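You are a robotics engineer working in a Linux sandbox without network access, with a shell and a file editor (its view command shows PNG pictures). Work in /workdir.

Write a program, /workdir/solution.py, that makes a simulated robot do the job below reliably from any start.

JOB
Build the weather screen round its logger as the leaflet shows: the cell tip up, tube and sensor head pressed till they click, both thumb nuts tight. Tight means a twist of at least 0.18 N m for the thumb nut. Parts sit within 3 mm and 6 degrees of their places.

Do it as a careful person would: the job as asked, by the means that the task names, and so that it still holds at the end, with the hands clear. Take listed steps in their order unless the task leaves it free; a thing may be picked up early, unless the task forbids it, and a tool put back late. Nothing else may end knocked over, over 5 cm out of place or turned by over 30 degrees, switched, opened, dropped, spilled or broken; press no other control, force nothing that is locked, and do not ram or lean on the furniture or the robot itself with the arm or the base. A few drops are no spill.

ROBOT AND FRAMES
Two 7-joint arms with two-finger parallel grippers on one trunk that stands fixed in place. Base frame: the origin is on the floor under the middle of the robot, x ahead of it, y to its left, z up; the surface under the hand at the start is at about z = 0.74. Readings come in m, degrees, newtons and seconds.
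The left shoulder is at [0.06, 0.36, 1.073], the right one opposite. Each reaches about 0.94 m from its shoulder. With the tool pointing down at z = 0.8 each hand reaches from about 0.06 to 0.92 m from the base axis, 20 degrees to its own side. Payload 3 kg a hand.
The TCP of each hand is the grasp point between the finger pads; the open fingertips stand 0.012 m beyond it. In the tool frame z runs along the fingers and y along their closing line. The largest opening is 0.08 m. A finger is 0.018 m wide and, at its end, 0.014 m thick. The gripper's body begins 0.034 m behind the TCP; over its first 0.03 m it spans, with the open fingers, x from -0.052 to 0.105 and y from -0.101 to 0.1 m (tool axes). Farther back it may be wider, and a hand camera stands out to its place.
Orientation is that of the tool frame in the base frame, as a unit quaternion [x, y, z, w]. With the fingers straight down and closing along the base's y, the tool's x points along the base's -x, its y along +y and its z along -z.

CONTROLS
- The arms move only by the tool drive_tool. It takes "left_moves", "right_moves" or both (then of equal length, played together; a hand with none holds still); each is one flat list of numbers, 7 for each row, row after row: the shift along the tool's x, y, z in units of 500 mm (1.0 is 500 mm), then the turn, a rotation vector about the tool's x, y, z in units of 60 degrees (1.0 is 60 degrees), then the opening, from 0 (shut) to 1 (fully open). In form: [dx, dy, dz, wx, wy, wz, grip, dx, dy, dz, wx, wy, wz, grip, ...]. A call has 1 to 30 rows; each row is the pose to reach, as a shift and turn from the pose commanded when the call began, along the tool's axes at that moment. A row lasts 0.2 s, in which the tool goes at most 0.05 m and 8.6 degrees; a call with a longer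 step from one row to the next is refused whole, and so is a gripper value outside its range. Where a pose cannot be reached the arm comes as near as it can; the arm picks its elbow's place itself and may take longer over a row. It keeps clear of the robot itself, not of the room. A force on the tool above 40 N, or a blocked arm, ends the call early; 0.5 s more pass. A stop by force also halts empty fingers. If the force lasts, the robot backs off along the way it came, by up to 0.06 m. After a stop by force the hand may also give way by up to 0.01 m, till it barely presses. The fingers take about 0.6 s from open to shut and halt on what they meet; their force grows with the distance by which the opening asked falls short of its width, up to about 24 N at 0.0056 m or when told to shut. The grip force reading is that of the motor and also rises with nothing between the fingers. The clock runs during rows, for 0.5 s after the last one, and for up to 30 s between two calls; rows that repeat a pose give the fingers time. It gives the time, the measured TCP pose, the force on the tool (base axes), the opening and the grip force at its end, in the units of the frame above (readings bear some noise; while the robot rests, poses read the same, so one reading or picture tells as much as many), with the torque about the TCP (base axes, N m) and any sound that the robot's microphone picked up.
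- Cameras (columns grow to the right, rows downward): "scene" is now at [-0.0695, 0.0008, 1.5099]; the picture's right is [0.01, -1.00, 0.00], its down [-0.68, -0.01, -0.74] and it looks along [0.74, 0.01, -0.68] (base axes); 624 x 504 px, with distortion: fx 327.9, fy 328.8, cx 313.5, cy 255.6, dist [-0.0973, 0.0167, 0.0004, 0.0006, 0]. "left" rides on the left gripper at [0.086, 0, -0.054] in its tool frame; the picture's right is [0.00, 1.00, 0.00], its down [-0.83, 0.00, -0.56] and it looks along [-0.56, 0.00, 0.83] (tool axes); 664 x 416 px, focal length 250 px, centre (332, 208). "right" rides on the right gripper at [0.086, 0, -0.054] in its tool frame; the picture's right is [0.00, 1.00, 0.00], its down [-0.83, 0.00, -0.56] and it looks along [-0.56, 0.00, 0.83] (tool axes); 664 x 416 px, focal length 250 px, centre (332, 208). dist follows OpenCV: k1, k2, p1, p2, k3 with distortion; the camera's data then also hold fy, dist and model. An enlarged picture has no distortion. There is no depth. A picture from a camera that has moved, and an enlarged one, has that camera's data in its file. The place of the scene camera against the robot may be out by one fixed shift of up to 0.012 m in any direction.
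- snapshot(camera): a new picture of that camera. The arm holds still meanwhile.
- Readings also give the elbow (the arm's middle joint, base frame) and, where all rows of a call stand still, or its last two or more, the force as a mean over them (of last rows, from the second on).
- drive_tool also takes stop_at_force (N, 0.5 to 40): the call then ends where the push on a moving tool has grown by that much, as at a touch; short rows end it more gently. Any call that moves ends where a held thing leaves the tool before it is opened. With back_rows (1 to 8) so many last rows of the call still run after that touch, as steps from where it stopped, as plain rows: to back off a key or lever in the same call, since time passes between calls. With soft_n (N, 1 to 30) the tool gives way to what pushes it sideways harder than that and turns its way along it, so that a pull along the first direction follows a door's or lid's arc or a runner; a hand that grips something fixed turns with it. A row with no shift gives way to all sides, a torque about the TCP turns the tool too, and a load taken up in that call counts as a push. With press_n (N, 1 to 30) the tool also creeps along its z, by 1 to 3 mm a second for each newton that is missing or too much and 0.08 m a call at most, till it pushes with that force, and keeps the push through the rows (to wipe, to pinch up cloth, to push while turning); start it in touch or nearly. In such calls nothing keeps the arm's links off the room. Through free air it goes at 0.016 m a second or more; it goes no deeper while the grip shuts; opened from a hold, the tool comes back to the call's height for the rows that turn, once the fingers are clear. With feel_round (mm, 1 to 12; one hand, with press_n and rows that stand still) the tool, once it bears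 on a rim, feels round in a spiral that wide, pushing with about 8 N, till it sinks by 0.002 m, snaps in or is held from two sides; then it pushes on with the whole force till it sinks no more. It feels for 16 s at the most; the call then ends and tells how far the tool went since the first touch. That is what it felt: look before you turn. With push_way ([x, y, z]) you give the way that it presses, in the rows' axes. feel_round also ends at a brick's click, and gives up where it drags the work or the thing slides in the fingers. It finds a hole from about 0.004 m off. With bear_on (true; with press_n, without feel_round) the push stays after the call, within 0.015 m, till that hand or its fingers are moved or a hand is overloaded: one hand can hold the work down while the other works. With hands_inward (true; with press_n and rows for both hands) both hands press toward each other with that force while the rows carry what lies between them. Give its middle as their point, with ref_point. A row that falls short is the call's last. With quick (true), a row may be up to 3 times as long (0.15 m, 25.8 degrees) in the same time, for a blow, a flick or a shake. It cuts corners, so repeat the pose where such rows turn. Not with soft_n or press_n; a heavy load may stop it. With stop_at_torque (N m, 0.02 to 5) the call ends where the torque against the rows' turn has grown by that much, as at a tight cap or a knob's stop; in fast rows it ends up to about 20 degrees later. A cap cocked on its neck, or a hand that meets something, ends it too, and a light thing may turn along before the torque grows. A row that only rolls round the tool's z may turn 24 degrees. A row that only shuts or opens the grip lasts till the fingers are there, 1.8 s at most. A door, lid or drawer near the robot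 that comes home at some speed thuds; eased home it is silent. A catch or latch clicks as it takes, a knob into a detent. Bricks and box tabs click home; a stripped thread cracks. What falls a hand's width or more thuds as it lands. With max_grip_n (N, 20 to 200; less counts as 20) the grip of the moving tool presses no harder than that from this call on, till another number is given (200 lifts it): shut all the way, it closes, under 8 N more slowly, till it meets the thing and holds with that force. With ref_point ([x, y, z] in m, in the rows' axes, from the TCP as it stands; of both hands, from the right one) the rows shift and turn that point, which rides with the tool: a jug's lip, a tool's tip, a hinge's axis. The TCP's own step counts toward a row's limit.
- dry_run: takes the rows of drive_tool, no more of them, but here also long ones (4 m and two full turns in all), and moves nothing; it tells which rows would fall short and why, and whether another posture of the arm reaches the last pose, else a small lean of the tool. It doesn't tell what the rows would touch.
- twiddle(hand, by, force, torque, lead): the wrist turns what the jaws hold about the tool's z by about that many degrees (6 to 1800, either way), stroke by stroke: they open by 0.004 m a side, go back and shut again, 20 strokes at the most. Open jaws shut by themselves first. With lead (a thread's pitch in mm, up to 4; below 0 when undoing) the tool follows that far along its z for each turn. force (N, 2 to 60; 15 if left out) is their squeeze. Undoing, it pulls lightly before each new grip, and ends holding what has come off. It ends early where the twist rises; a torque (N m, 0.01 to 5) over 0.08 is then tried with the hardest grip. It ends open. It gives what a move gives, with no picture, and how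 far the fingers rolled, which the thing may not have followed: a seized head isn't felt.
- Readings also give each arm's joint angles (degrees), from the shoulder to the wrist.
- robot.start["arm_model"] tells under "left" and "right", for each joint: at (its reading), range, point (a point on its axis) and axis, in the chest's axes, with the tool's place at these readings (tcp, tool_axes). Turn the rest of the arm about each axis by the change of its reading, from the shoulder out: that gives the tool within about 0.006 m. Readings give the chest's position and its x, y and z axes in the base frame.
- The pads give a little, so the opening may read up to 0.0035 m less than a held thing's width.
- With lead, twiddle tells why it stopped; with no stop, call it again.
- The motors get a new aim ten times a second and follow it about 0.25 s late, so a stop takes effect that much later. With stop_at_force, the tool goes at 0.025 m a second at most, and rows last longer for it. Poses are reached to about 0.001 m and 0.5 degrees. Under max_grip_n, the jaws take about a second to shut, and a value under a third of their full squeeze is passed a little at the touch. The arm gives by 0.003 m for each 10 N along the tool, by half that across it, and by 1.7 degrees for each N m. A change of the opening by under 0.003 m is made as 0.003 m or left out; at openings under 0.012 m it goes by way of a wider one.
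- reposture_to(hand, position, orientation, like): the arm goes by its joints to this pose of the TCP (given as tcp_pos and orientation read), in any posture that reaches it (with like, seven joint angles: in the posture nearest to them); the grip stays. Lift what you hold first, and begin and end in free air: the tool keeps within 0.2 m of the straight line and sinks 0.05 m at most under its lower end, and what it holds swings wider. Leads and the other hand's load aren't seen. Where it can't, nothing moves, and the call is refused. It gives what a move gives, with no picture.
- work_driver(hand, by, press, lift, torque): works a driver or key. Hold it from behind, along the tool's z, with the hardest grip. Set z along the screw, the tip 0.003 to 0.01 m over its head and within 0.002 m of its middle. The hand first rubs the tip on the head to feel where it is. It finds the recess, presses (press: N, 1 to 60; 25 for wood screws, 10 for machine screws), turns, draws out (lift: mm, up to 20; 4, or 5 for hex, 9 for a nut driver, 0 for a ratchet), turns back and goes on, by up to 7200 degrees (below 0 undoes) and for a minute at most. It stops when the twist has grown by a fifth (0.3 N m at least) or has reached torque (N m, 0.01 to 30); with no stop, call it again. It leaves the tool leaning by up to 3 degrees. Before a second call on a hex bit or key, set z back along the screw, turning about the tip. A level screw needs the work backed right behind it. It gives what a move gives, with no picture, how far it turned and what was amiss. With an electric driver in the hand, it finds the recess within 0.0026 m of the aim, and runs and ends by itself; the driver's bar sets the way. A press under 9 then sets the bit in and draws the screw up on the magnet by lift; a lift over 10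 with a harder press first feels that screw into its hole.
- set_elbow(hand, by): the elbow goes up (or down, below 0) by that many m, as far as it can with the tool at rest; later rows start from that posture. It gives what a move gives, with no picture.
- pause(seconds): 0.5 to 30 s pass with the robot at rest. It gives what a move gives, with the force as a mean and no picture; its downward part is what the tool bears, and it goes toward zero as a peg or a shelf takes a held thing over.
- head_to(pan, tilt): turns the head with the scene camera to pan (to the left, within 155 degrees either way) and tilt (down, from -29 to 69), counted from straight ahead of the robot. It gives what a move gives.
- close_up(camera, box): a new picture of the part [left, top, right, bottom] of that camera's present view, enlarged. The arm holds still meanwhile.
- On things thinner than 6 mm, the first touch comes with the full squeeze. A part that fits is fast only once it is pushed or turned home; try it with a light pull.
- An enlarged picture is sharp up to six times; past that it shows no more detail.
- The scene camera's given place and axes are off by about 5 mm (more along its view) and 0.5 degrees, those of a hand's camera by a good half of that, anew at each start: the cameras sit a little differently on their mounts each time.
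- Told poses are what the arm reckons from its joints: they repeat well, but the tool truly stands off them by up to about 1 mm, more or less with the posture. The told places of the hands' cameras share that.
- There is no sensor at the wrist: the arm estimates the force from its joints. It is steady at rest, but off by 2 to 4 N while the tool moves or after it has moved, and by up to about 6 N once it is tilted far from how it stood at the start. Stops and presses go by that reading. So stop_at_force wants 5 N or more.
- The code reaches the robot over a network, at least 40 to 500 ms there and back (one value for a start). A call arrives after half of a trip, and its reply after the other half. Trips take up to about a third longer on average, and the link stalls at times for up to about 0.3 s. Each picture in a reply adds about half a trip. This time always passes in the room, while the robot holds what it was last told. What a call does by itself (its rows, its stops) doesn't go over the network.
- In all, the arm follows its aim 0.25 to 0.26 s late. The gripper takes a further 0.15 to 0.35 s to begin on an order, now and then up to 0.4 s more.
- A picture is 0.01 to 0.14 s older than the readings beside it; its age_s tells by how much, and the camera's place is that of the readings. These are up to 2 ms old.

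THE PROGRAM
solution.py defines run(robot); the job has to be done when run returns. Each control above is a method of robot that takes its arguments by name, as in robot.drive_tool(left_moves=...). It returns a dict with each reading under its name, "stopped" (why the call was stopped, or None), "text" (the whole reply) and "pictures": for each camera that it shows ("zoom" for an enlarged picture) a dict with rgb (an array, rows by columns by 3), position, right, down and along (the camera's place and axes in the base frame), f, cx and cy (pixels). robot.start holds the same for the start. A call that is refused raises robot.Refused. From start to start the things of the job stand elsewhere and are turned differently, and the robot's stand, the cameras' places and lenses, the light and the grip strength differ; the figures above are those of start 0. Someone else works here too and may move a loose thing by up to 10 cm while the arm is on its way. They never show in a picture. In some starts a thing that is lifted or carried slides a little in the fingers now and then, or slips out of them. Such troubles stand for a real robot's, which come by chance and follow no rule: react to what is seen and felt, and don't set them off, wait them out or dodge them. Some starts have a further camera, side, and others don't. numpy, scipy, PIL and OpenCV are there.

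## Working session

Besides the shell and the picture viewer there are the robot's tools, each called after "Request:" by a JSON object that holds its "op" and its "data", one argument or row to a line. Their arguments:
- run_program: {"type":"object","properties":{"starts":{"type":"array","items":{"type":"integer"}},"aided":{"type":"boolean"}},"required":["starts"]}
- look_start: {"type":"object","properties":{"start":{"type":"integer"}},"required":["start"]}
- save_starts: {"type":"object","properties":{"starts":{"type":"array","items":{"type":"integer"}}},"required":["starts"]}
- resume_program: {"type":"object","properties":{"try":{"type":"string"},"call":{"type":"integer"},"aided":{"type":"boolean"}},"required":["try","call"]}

Start 0 reads:
t: 0.0
left_tcp_pos: [0.6196, 0.1335, 1.0464]
left_orientation: [0.0, 1.0, 0.0, 0.0]
left_ft_force: [0.0, 0.0, 0.0]
left_ft_torque: [0.0, 0.0, 0.0]
left_grip_width: 0.0799
left_grasp_force: 0.1
left_joint angles: [17.5, 10.8, 4.8, 108.4, -1.0, 60.9, 22.7]
left_elbow: [0.1908, 0.3109, 1.368]
right_tcp_pos: [0.5584, -0.331, 1.0893]
right_orientation: [0.0, 1.0, 0.0, 0.0]
right_ft_force: [0.0, 0.0, 0.0]
right_ft_torque: [0.0, 0.0, 0.0]
right_grip_width: 0.0799
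right_grasp_force: 0.0
right_joint angles: [-0.4, -9.0, 3.6, 126.2, 0.6, 62.9, 2.8]
right_elbow: [0.0919, -0.355, 1.3978]
chest position: [0.0002, 0.0, 1.0731]
chest axes: [[1.0, 0.0, 0.0], [0.0, 1.0, 0.0], [0.0, 0.0, 1.0]]
head pan, tilt: [0.5, 42.6]
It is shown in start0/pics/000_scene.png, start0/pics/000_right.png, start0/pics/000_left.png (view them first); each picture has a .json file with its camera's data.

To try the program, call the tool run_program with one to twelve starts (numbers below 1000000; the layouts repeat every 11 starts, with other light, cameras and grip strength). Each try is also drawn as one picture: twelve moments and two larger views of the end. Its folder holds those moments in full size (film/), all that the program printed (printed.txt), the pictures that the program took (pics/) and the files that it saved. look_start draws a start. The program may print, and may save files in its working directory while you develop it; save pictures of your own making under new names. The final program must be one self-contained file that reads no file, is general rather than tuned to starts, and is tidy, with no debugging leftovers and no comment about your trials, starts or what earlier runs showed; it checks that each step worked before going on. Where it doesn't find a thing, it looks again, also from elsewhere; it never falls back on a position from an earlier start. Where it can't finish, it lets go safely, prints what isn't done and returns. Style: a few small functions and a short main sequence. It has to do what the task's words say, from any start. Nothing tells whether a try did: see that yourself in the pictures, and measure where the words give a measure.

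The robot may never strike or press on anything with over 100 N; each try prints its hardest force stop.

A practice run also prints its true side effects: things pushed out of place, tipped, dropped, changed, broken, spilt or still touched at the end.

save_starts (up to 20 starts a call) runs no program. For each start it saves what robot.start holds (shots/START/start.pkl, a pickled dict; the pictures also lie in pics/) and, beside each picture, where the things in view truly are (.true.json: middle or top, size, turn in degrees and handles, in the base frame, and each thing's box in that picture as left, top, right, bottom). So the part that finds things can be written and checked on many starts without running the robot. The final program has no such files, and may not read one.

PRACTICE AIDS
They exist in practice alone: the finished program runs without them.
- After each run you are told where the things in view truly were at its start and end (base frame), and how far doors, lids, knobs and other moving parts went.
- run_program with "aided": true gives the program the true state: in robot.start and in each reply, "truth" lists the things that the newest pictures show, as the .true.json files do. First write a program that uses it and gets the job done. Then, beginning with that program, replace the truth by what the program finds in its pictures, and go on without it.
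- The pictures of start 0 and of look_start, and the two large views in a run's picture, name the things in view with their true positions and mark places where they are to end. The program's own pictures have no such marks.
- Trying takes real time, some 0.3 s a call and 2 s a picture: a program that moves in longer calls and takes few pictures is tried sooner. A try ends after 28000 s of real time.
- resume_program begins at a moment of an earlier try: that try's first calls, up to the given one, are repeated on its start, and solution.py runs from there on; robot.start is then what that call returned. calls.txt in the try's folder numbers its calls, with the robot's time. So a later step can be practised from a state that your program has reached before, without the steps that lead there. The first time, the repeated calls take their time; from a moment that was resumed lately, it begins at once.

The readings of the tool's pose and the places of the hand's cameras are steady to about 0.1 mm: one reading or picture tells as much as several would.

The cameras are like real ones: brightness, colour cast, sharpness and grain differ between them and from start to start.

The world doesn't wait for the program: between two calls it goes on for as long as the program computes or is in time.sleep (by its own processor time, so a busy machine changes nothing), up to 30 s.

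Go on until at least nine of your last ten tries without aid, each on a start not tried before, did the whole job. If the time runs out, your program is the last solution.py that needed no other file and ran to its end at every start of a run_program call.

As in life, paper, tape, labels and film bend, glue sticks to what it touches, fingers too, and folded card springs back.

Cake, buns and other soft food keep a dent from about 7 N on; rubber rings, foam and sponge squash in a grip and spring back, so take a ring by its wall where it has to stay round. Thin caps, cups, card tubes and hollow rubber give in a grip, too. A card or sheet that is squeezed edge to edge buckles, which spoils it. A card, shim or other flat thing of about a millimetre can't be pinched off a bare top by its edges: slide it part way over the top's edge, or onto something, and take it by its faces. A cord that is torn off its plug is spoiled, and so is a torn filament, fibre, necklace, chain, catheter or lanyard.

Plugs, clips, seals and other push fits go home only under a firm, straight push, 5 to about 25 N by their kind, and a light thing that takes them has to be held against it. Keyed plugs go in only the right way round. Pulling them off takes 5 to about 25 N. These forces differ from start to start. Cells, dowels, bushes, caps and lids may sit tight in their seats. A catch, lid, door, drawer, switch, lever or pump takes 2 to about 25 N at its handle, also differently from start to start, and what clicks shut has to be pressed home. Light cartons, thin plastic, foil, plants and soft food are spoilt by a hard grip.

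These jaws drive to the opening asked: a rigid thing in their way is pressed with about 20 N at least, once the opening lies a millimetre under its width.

```bash
cd /workdir; ls -laR . | head -50; cat start0/pics/*.json
```

```text
.:
total 16
drwxr-xr-x  4 agent agent 4096 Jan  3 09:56 .
drwxr-xr-x 22 root  root  4096 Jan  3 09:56 ..
drwxr-xr-x  2 agent agent 4096 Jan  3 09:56 pics
drwxr-xr-x  3 agent agent 4096 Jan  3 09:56 start0

./pics:
total 8
drwxr-xr-x 2 agent agent 4096 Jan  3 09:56 .
drwxr-xr-x 4 agent agent 4096 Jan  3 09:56 ..

./start0:
total 12
drwxr-xr-x 3 agent agent 4096 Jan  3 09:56 .
drwxr-xr-x 4 agent agent 4096 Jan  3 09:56 ..
drwxr-xr-x 2 agent agent 4096 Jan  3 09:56 pics

./start0/pics:
total 1400
drwxr-xr-x 2 agent agent   4096 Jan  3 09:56 .
drwxr-xr-x 3 agent agent   4096 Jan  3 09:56 ..
-rw-r--r-- 1 agent agent    193 Jan  1  1970 000_left.json
-rw-r--r-- 1 agent agent 461760 Jan  1  1970 000_left.png
-rw-r--r-- 1 agent agent    196 Jan  1  1970 000_right.json
-rw-r--r-- 1 agent agent 437153 Jan  1  1970 000_right.png
-rw-r--r-- 1 agent agent    274 Jan  1  1970 000_scene.json
-rw-r--r-- 1 agent agent 508649 Jan  1  1970 000_scene.png
{"position": [0.5336, 0.1333, 1.0999], "right": [0.0001, 1.0, 0.0005], "down": [0.8264, -0.0004, 0.563], "along": [0.563, 0.0004, -0.8264], "f": 249.9, "cx": 332.0, "cy": 208.0, "age_s": 0.038}{"position": [0.4726, -0.3311, 1.1435], "right": [-0.0006, 1.0, 0.0006], "down": [0.8269, 0.0002, 0.5624], "along": [0.5624, 0.0009, -0.8269], "f": 249.9, "cx": 332.0, "cy": 208.0, "age_s": 0.032}{"position": [-0.0695, 0.0008, 1.5099], "right": [0.0079, -1.0, 0.0], "down": [-0.6774, -0.0054, -0.7356], "along": [0.7356, 0.0058, -0.6774], "f": 327.9, "cx": 313.5, "cy": 255.6, "fy": 328.8, "dist": [-0.0973, 0.0167, 0.0004,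 0.0006, 0], "model": "radial", "age_s": 0.051}
```

View /workdir/start0/pics/000_scene.png

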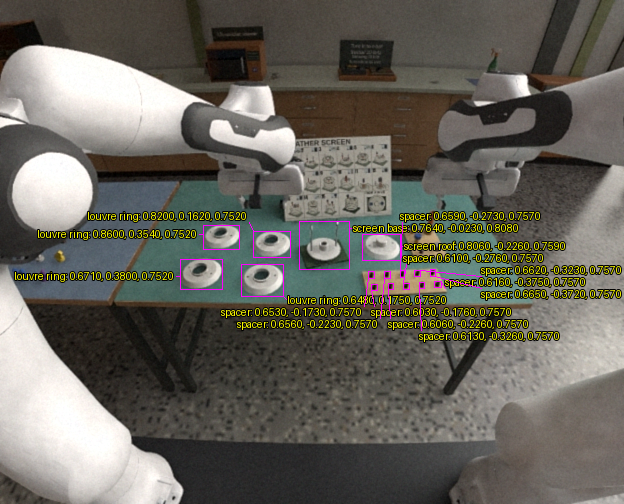

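View /workdir/start0/pics/000_left.png

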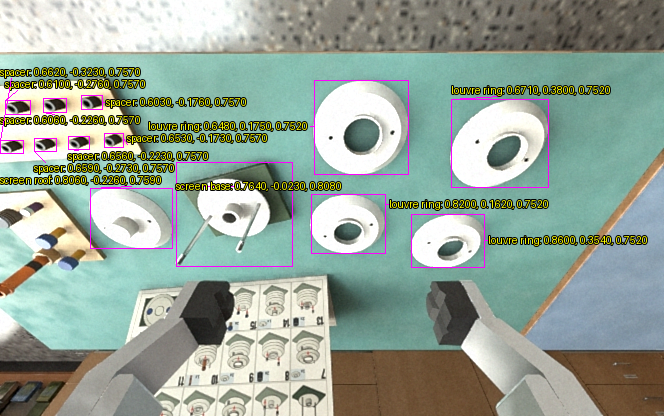

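View /workdir/start0/pics/000_right.png

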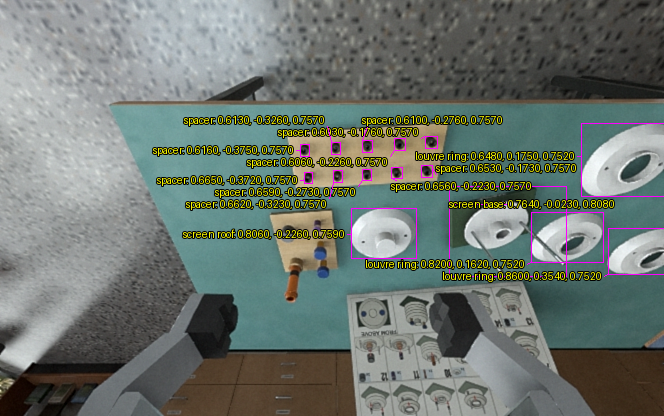

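Request:
{"op": "save_starts", "data": {
  "starts": [0,1,2,3,4,5,6,7,8,9,10]
}}

```text
shots/0: start.pkl, pics/000_scene.true.json, pics/000_right.true.json, pics/000_left.true.json
shots/1: start.pkl, pics/000_scene.true.json, pics/000_right.true.json, pics/000_left.true.json, pics/000_side.true.json
shots/2: start.pkl, pics/000_scene.true.json, pics/000_right.true.json, pics/000_left.true.json, pics/000_side.true.json
shots/3: start.pkl, pics/000_scene.true.json, pics/000_right.true.json, pics/000_left.true.json
shots/4: start.pkl, pics/000_scene.true.json, pics/000_right.true.json, pics/000_left.true.json
shots/5: start.pkl, pics/000_scene.true.json, pics/000_right.true.json, pics/000_left.true.json
shots/6: start.pkl, pics/000_scene.true.json, pics/000_right.true.json, pics/000_left.true.json
shots/7: start.pkl, pics/000_scene.true.json, pics/000_right.true.json, pics/000_left.true.json
shots/8: start.pkl, pics/000_scene.true.json, pics/000_right.true.json, pics/000_left.true.json
shots/9: start.pkl, pics/000_scene.true.json, pics/000_right.true.json, pics/000_left.true.json
shots/10: start.pkl, pics/000_scene.true.json, pics/000_right.true.json, pics/000_left.true.json
```

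```bash
cd /workdir; nproc; free -g; python3 -c "import cv2,scipy,numpy,sys;print(cv2.__version__,scipy.__version__,numpy.__version__,sys.version)"; pip list 2>/dev/null
```

```text
2
               total        used        free      shared  buff/cache   available
Mem:               3           0           3           0           0           3
Swap:              0           0           0
4.12.0 1.16.1 2.3.5 3.13.15 (main, Aug  5 2026, 12:25:43) [GCC 15.3.0]
```

```bash
cd /workdir; for f in shots/0/pics/*.true.json; do echo $f; cat $f; echo; done; python3 -c "
import pickle
s=pickle.load(open('shots/0/start.pkl','rb'))
for k,v in s.items():
    if k=='pictures': print({c:{kk:(vv if kk!='rgb' else vv.shape) for kk,vv in p.items()} for c,p in v.items()})
    else: print(k,v)
"
```

```text
shots/0/pics/000_left.true.json
{"time_s": 0.0, "things": [{"name": "screen base", "centre": [0.764, -0.023, 0.808], "size": [0.15, 0.112, 0.136], "yaw": -74.0, "tilt": 0, "foot_top_z": [0.74, 0.876], "box": [176, 162, 292, 266]}, {"name": "louvre ring", "centre": [0.648, 0.175, 0.752], "size": [0.129, 0.129, 0.024], "yaw": -85.0, "tilt": 0, "foot_top_z": [0.74, 0.763], "box": [314, 80, 408, 174]}, {"name": "louvre ring", "centre": [0.671, 0.38, 0.752], "size": [0.129, 0.129, 0.024], "yaw": -109.0, "tilt": 0, "foot_top_z": [0.74, 0.763], "box": [451, 99, 548, 187]}, {"name": "louvre ring", "centre": [0.82, 0.162, 0.752], "size": [0.129, 0.129, 0.024], "yaw": -72.0, "tilt": 0, "foot_top_z": [0.74, 0.763], "box": [311, 194, 385, 253]}, {"name": "louvre ring", "centre": [0.86, 0.354, 0.752], "size": [0.129, 0.129, 0.024], "yaw": -105.0, "tilt": 0, "foot_top_z": [0.74, 0.763], "box": [411, 214, 484, 267]}, {"name": "screen roof", "centre": [0.806, -0.226, 0.759], "size": [0.129, 0.129, 0.038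], "yaw": -79.0, "tilt": 0, "foot_top_z": [0.74, 0.778], "box": [90, 188, 172, 248]}, {"name": "spacer", "centre": [0.603, -0.176, 0.757], "size": [0.013, 0.013, 0.016], "yaw": -87.0, "tilt": 0, "foot_top_z": [0.749, 0.765], "box": [81, 95, 102, 109]}, {"name": "spacer", "centre": [0.606, -0.226, 0.757], "size": [0.013, 0.013, 0.016], "yaw": -87.0, "tilt": 0, "foot_top_z": [0.749, 0.765], "box": [43, 98, 66, 112]}, {"name": "spacer", "centre": [0.61, -0.276, 0.757], "size": [0.013, 0.013, 0.016], "yaw": -87.0, "tilt": 0, "foot_top_z": [0.749, 0.765], "box": [5, 100, 30, 114]}, {"name": "spacer", "centre": [0.613, -0.326, 0.757], "size": [0.013, 0.013, 0.016], "yaw": -87.0, "tilt": 0, "foot_top_z": [0.749, 0.765]}, {"name": "spacer", "centre": [0.616, -0.375, 0.757], "size": [0.013, 0.013, 0.016], "yaw": -87.0, "tilt": 0, "foot_top_z": [0.749, 0.765]}, {"name": "spacer", "centre": [0.653, -0.173, 0.757], "size": [0.013, 0.013, 0.016], "yaw": -87.0, "tilt": 0, "foot_top_z": [0.749, 0.765], "box": [104, 133, 123, 147]}, {"name": "spacer", "centre": [0.656, -0.223, 0.757], "size": [0.013, 0.013, 0.016], "yaw": -87.0, "tilt": 0, "foot_top_z": [0.749, 0.765], "box": [68, 136, 89, 149]}, {"name": "spacer", "centre": [0.659, -0.273, 0.757], "size": [0.013, 0.013, 0.016], "yaw": -87.0, "tilt": 0, "foot_top_z": [0.749, 0.765], "box": [34, 138, 56, 151]}, {"name": "spacer", "centre": [0.662, -0.323, 0.757], "size": [0.013, 0.013, 0.016], "yaw": -87.0, "tilt": 0, "foot_top_z": [0.749, 0.765], "box": [0, 140, 23, 153]}, {"name": "spacer", "centre": [0.665, -0.372, 0.757], "size": [0.013, 0.013, 0.016], "yaw": -87.0, "tilt": 0, "foot_top_z": [0.749, 0.765]}]}
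shots/0/pics/000_right.true.json
{"time_s": 0.0, "things": [{"name": "screen base", "centre": [0.764, -0.023, 0.808], "size": [0.15, 0.112, 0.136], "yaw": -74.0, "tilt": 0, "foot_top_z": [0.74, 0.876], "box": [449, 186, 566, 276]}, {"name": "louvre ring", "centre": [0.648, 0.175, 0.752], "size": [0.129, 0.129, 0.024], "yaw": -85.0, "tilt": 0, "foot_top_z": [0.74, 0.763], "box": [581, 123, 664, 196]}, {"name": "louvre ring", "centre": [0.671, 0.38, 0.752], "size": [0.129, 0.129, 0.024], "yaw": -109.0, "tilt": 0, "foot_top_z": [0.74, 0.763]}, {"name": "louvre ring", "centre": [0.82, 0.162, 0.752], "size": [0.129, 0.129, 0.024], "yaw": -72.0, "tilt": 0, "foot_top_z": [0.74, 0.763], "box": [531, 212, 603, 262]}, {"name": "louvre ring", "centre": [0.86, 0.354, 0.752], "size": [0.129, 0.129, 0.024], "yaw": -105.0, "tilt": 0, "foot_top_z": [0.74, 0.763], "box": [608, 228, 664, 274]}, {"name": "screen roof", "centre": [0.806, -0.226, 0.759], "size": [0.129, 0.129, 0.038], "yaw": -79.0, "tilt": 0, "foot_top_z": [0.74, 0.778], "box": [351, 208, 416, 258]}, {"name": "spacer", "centre": [0.603, -0.176, 0.757], "size": [0.013, 0.013, 0.016], "yaw": -87.0, "tilt": 0, "foot_top_z": [0.749, 0.765], "box": [425, 136, 437, 148]}, {"name": "spacer", "centre": [0.606, -0.226, 0.757], "size": [0.013, 0.013, 0.016], "yaw": -87.0, "tilt": 0, "foot_top_z": [0.749, 0.765], "box": [394, 138, 405, 150]}, {"name": "spacer", "centre": [0.61, -0.276, 0.757], "size": [0.013, 0.013, 0.016], "yaw": -87.0, "tilt": 0, "foot_top_z": [0.749, 0.765], "box": [362, 140, 372, 152]}, {"name": "spacer", "centre": [0.613, -0.326, 0.757], "size": [0.013, 0.013, 0.016], "yaw": -87.0, "tilt": 0, "foot_top_z": [0.749, 0.765], "box": [331, 142, 340, 154]}, {"name": "spacer", "centre": [0.616, -0.375, 0.757], "size": [0.013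, 0.013, 0.016], "yaw": -87.0, "tilt": 0, "foot_top_z": [0.749, 0.765], "box": [300, 144, 309, 156]}, {"name": "spacer", "centre": [0.653, -0.173, 0.757], "size": [0.013, 0.013, 0.016], "yaw": -87.0, "tilt": 0, "foot_top_z": [0.749, 0.765], "box": [421, 165, 432, 177]}, {"name": "spacer", "centre": [0.656, -0.223, 0.757], "size": [0.013, 0.013, 0.016], "yaw": -87.0, "tilt": 0, "foot_top_z": [0.749, 0.765], "box": [391, 167, 402, 178]}, {"name": "spacer", "centre": [0.659, -0.273, 0.757], "size": [0.013, 0.013, 0.016], "yaw": -87.0, "tilt": 0, "foot_top_z": [0.749, 0.765], "box": [362, 169, 371, 180]}, {"name": "spacer", "centre": [0.662, -0.323, 0.757], "size": [0.013, 0.013, 0.016], "yaw": -87.0, "tilt": 0, "foot_top_z": [0.749, 0.765], "box": [333, 170, 342, 182]}, {"name": "spacer", "centre": [0.665, -0.372, 0.757], "size": [0.013, 0.013, 0.016], "yaw": -87.0, "tilt": 0, "foot_top_z": [0.749, 0.765], "box": [304, 172, 312, 183]}]}
shots/0/pics/000_scene.true.json
{"time_s": 0.0, "things": [{"name": "screen base", "centre": [0.764, -0.023, 0.808], "size": [0.15, 0.112, 0.136], "yaw": -74.0, "tilt": 0, "foot_top_z": [0.74, 0.876], "box": [299, 221, 349, 269]}, {"name": "louvre ring", "centre": [0.648, 0.175, 0.752], "size": [0.129, 0.129, 0.024], "yaw": -85.0, "tilt": 0, "foot_top_z": [0.74, 0.763], "box": [241, 264, 283, 296]}, {"name": "louvre ring", "centre": [0.671, 0.38, 0.752], "size": [0.129, 0.129, 0.024], "yaw": -109.0, "tilt": 0, "foot_top_z": [0.74, 0.763], "box": [180, 259, 222, 289]}, {"name": "louvre ring", "centre": [0.82, 0.162, 0.752], "size": [0.129, 0.129, 0.024], "yaw": -72.0, "tilt": 0, "foot_top_z": [0.74, 0.763], "box": [253, 231, 290, 257]}, {"name": "louvre ring", "centre": [0.86, 0.354, 0.752], "size": [0.129, 0.129, 0.024], "yaw": -105.0, "tilt":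 0, "foot_top_z": [0.74, 0.763], "box": [203, 225, 239, 249]}, {"name": "screen roof", "centre": [0.806, -0.226, 0.759], "size": [0.129, 0.129, 0.038], "yaw": -79.0, "tilt": 0, "foot_top_z": [0.74, 0.778], "box": [362, 234, 400, 260]}, {"name": "spacer", "centre": [0.603, -0.176, 0.757], "size": [0.013, 0.013, 0.016], "yaw": -87.0, "tilt": 0, "foot_top_z": [0.749, 0.765], "box": [371, 284, 377, 290]}, {"name": "spacer", "centre": [0.606, -0.226, 0.757], "size": [0.013, 0.013, 0.016], "yaw": -87.0, "tilt": 0, "foot_top_z": [0.749, 0.765], "box": [388, 283, 393, 289]}, {"name": "spacer", "centre": [0.61, -0.276, 0.757], "size": [0.013, 0.013, 0.016], "yaw": -87.0, "tilt": 0, "foot_top_z": [0.749, 0.765], "box": [403, 283, 409, 289]}, {"name": "spacer", "centre": [0.613, -0.326, 0.757], "size": [0.013, 0.013, 0.016], "yaw": -87.0, "tilt": 0, "foot_top_z": [0.749, 0.765], "box": [419, 282, 424, 288]}, {"name": "spacer", "centre": [0.616, -0.375, 0.757], "size": [0.013, 0.013, 0.016], "yaw": -87.0, "tilt": 0, "foot_top_z": [0.749, 0.765], "box": [434, 281, 441, 287]}, {"name": "spacer", "centre": [0.653, -0.173, 0.757], "size": [0.013, 0.013, 0.016], "yaw": -87.0, "tilt": 0, "foot_top_z": [0.749, 0.765], "box": [368, 271, 374, 278]}, {"name": "spacer", "centre": [0.656, -0.223, 0.757], "size": [0.013, 0.013, 0.016], "yaw": -87.0, "tilt": 0, "foot_top_z": [0.749, 0.765], "box": [384, 271, 390, 278]}, {"name": "spacer", "centre": [0.659, -0.273, 0.757], "size": [0.013, 0.013, 0.016], "yaw": -87.0, "tilt": 0, "foot_top_z": [0.749, 0.765], "box": [400, 270, 404, 277]}, {"name": "spacer", "centre": [0.662, -0.323, 0.757], "size": [0.013, 0.013, 0.016], "yaw": -87.0, "tilt": 0, "foot_top_z": [0.749, 0.765], "box": [414, 270, 420, 276]}, {"name": "spacer", "centre": [0.665, -0.372,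 0.757], "size": [0.013, 0.013, 0.016], "yaw": -87.0, "tilt": 0, "foot_top_z": [0.749, 0.765], "box": [430, 269, 435, 276]}]}
stopped None
text t: 0.0
left_tcp_pos: [0.6196, 0.1335, 1.0464]
left_orientation: [0.0, 1.0, 0.0, 0.0]
left_ft_force: [0.0, 0.0, 0.0]
left_ft_torque: [0.0, 0.0, 0.0]
left_grip_width: 0.0799
left_grasp_force: 0.1
left_joint angles: [17.5, 10.8, 4.8, 108.4, -1.0, 60.9, 22.7]
left_elbow: [0.1908, 0.3109, 1.368]
right_tcp_pos: [0.5584, -0.331, 1.0893]
right_orientation: [0.0, 1.0, 0.0, 0.0]
right_ft_force: [0.0, 0.0, 0.0]
right_ft_torque: [0.0, 0.0, 0.0]
right_grip_width: 0.0799
right_grasp_force: 0.0
right_joint angles: [-0.4, -9.0, 3.6, 126.2, 0.6, 62.9, 2.8]
right_elbow: [0.0919, -0.355, 1.3978]
chest position: [0.0002, 0.0, 1.0731]
chest axes: [[1.0, 0.0, 0.0], [0.0, 1.0, 0.0], [0.0, 0.0, 1.0]]
head pan, tilt: [0.5, 42.6]
t 0.0
left_tcp_pos [0.6196, 0.1335, 1.0464]
left_orientation [0.0, 1.0, 0.0, 0.0]
left_ft_force [0.0, 0.0, 0.0]
left_ft_torque [0.0, 0.0, 0.0]
left_grip_width 0.0799
left_grasp_force 0.1
left_joint angles [17.5, 10.8, 4.8, 108.4, -1.0, 60.9, 22.7]
left_elbow [0.1908, 0.3109, 1.368]
right_tcp_pos [0.5584, -0.331, 1.0893]
right_orientation [0.0, 1.0, 0.0, 0.0]
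right_ft_force [0.0, 0.0, 0.0]
right_ft_torque [0.0, 0.0, 0.0]
right_grip_width 0.0799
right_grasp_force 0.0
right_joint angles [-0.4, -9.0, 3.6, 126.2, 0.6, 62.9, 2.8]
right_elbow [0.0919, -0.355, 1.3978]
chest position [0.0002, 0.0, 1.0731]
chest axes [[1.0, 0.0, 0.0], [0.0, 1.0, 0.0], [0.0, 0.0, 1.0]]
head pan, tilt [0.5, 42.6]
{'scene': {'position': array([-6.9500e-02,  8.0000e-04,  1.5099e+00]), 'right': array([ 0.0079, -1.    ,  0.    ]), 'down': array([-0.6774, -0.0054, -0.7356]), 'along': array([ 0.7356,  0.0058, -0.6774]), 'f': 327.9, 'cx': 313.5, 'cy': 255.6, 'fy': 328.8, 'dist': array([-0.0973,  0.0167,  0.0004,  0.0006,  0.    ]), 'model': 'radial', 'age_s': 0.051, 'rgb': (504, 624, 3)}, 'right': {'position': array([ 0.4726, -0.3311,  1.1435]), 'right': array([-6.e-04,  1.e+00,  6.e-04]), 'down': array([8.269e-01, 2.000e-04, 5.624e-01]), 'along': array([ 0.5624,  0.0009, -0.8269]), 'f': 249.9, 'cx': 332.0, 'cy': 208.0, 'age_s': 0.032, 'rgb': (416, 664, 3)}, 'left': {'position': array([0.5336, 0.1333, 1.0999]), 'right': array([1.e-04, 1.e+00, 5.e-04]), 'down': array([ 8.264e-01, -4.000e-04,  5.630e-01]), 'along': array([ 5.630e-01,  4.000e-04, -8.264e-01]), 'f': 249.9, 'cx': 332.0, 'cy': 208.0, 'age_s': 0.038, 'rgb': (416, 664, 3)}}
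arm_model {'left': {'at': [17.48, 10.76, 4.85, 108.38, -1.02, 60.9, 22.74], 'range': [[-164.0, 164.0], [-99.0, 99.0], [-164.0, 164.0], [6.0, 174.0], [-164.0, 164.0], [-33.0, 179.0], [-209.0, 119.0]], 'point': [[0.06, 0.36, 0.0], [0.06, 0.36, 0.0], [0.1163, 0.3423, 0.3104], [0.1912, 0.3114, 0.2951], [0.5382, 0.1675, 0.1804], [0.5382, 0.1675, 0.1804], [0.6194, 0.1335, 0.0734]], 'axis': [[0.0, 0.0, -1.0], [0.3003, 0.9538, 0.0], [-0.1781, 0.0561, -0.9824], [0.3784, 0.9255, -0.0158], [-0.8059, 0.3378, 0.4863], [0.3865, 0.9223, -0.0002], [0.0, 0.0002, 1.0]], 'slides': [False, False, False, False, False, False, False], 'tcp': [0.6194, 0.1335, -0.0266], 'tool_axes': [[-1.0, -0.0001, 0.0], [-0.0001, 1.0, -0.0002], [0.0, -0.0002, -1.0]]}, 'right': {'at': [-0.42, -9.02, 3.58, 126.15, 0.64, 62.9, 2.79], 'range': [[-164.0, 164.0], [-99.0, 99.0], [-164.0, 164.0], [6.0, 174.0], [-164.0, 164.0], [-33.0, 179.0], [-209.0, 119.0]], 'point': [[0.06, -0.36, 0.0], [0.06, -0.36, 0.0], [0.0105, -0.3596, 0.3121], [0.0918, -0.3551, 0.325], [0.4706, -0.3354, 0.2232], [0.4706, -0.3354, 0.2232], [0.5585, -0.3311, 0.1161]], 'axis': [[0.0, 0.0, 1.0], [0.0073, 1.0, 0.0], [-0.1567, 0.0011, 0.9876], [-0.0544, 0.9985, -0.0098], [0.8887, 0.044, -0.4563], [-0.0494, 0.9988, 0.0001], [-0.0008, 0.0, -1.0]], 'slides': [False, False, False, False, False, False, False], 'tcp': [0.5584, -0.3311, 0.0161], 'tool_axes': [[-1.0, -0.0006, 0.0008], [-0.0006, 1.0, 0.0], [-0.0008, 0.0, -1.0]]}}
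```

```bash
cd /workdir; python3 -c "
import cv2,numpy as np
ims=[cv2.imread(f'shots/{i}/pics/000_scene.png') for i in range(11)]
print([i.shape for i in ims])
ims=[cv2.resize(i,(624,504)) for i in ims]+[np.zeros((504,624,3),np.uint8)]
cv2.imwrite('m1.png',np.vstack([np.hstack(ims[0:3]),np.hstack(ims[3:6])]))
cv2.imwrite('m2.png',np.vstack([np.hstack(ims[6:9]),np.hstack(ims[9:12])]))
"
```

```text
[(504, 624, 3), (504, 624, 3), (504, 624, 3), (504, 624, 3), (504, 624, 3), (504, 624, 3), (504, 624, 3), (504, 624, 3), (504, 624, 3), (504, 624, 3), (504, 624, 3)]
```

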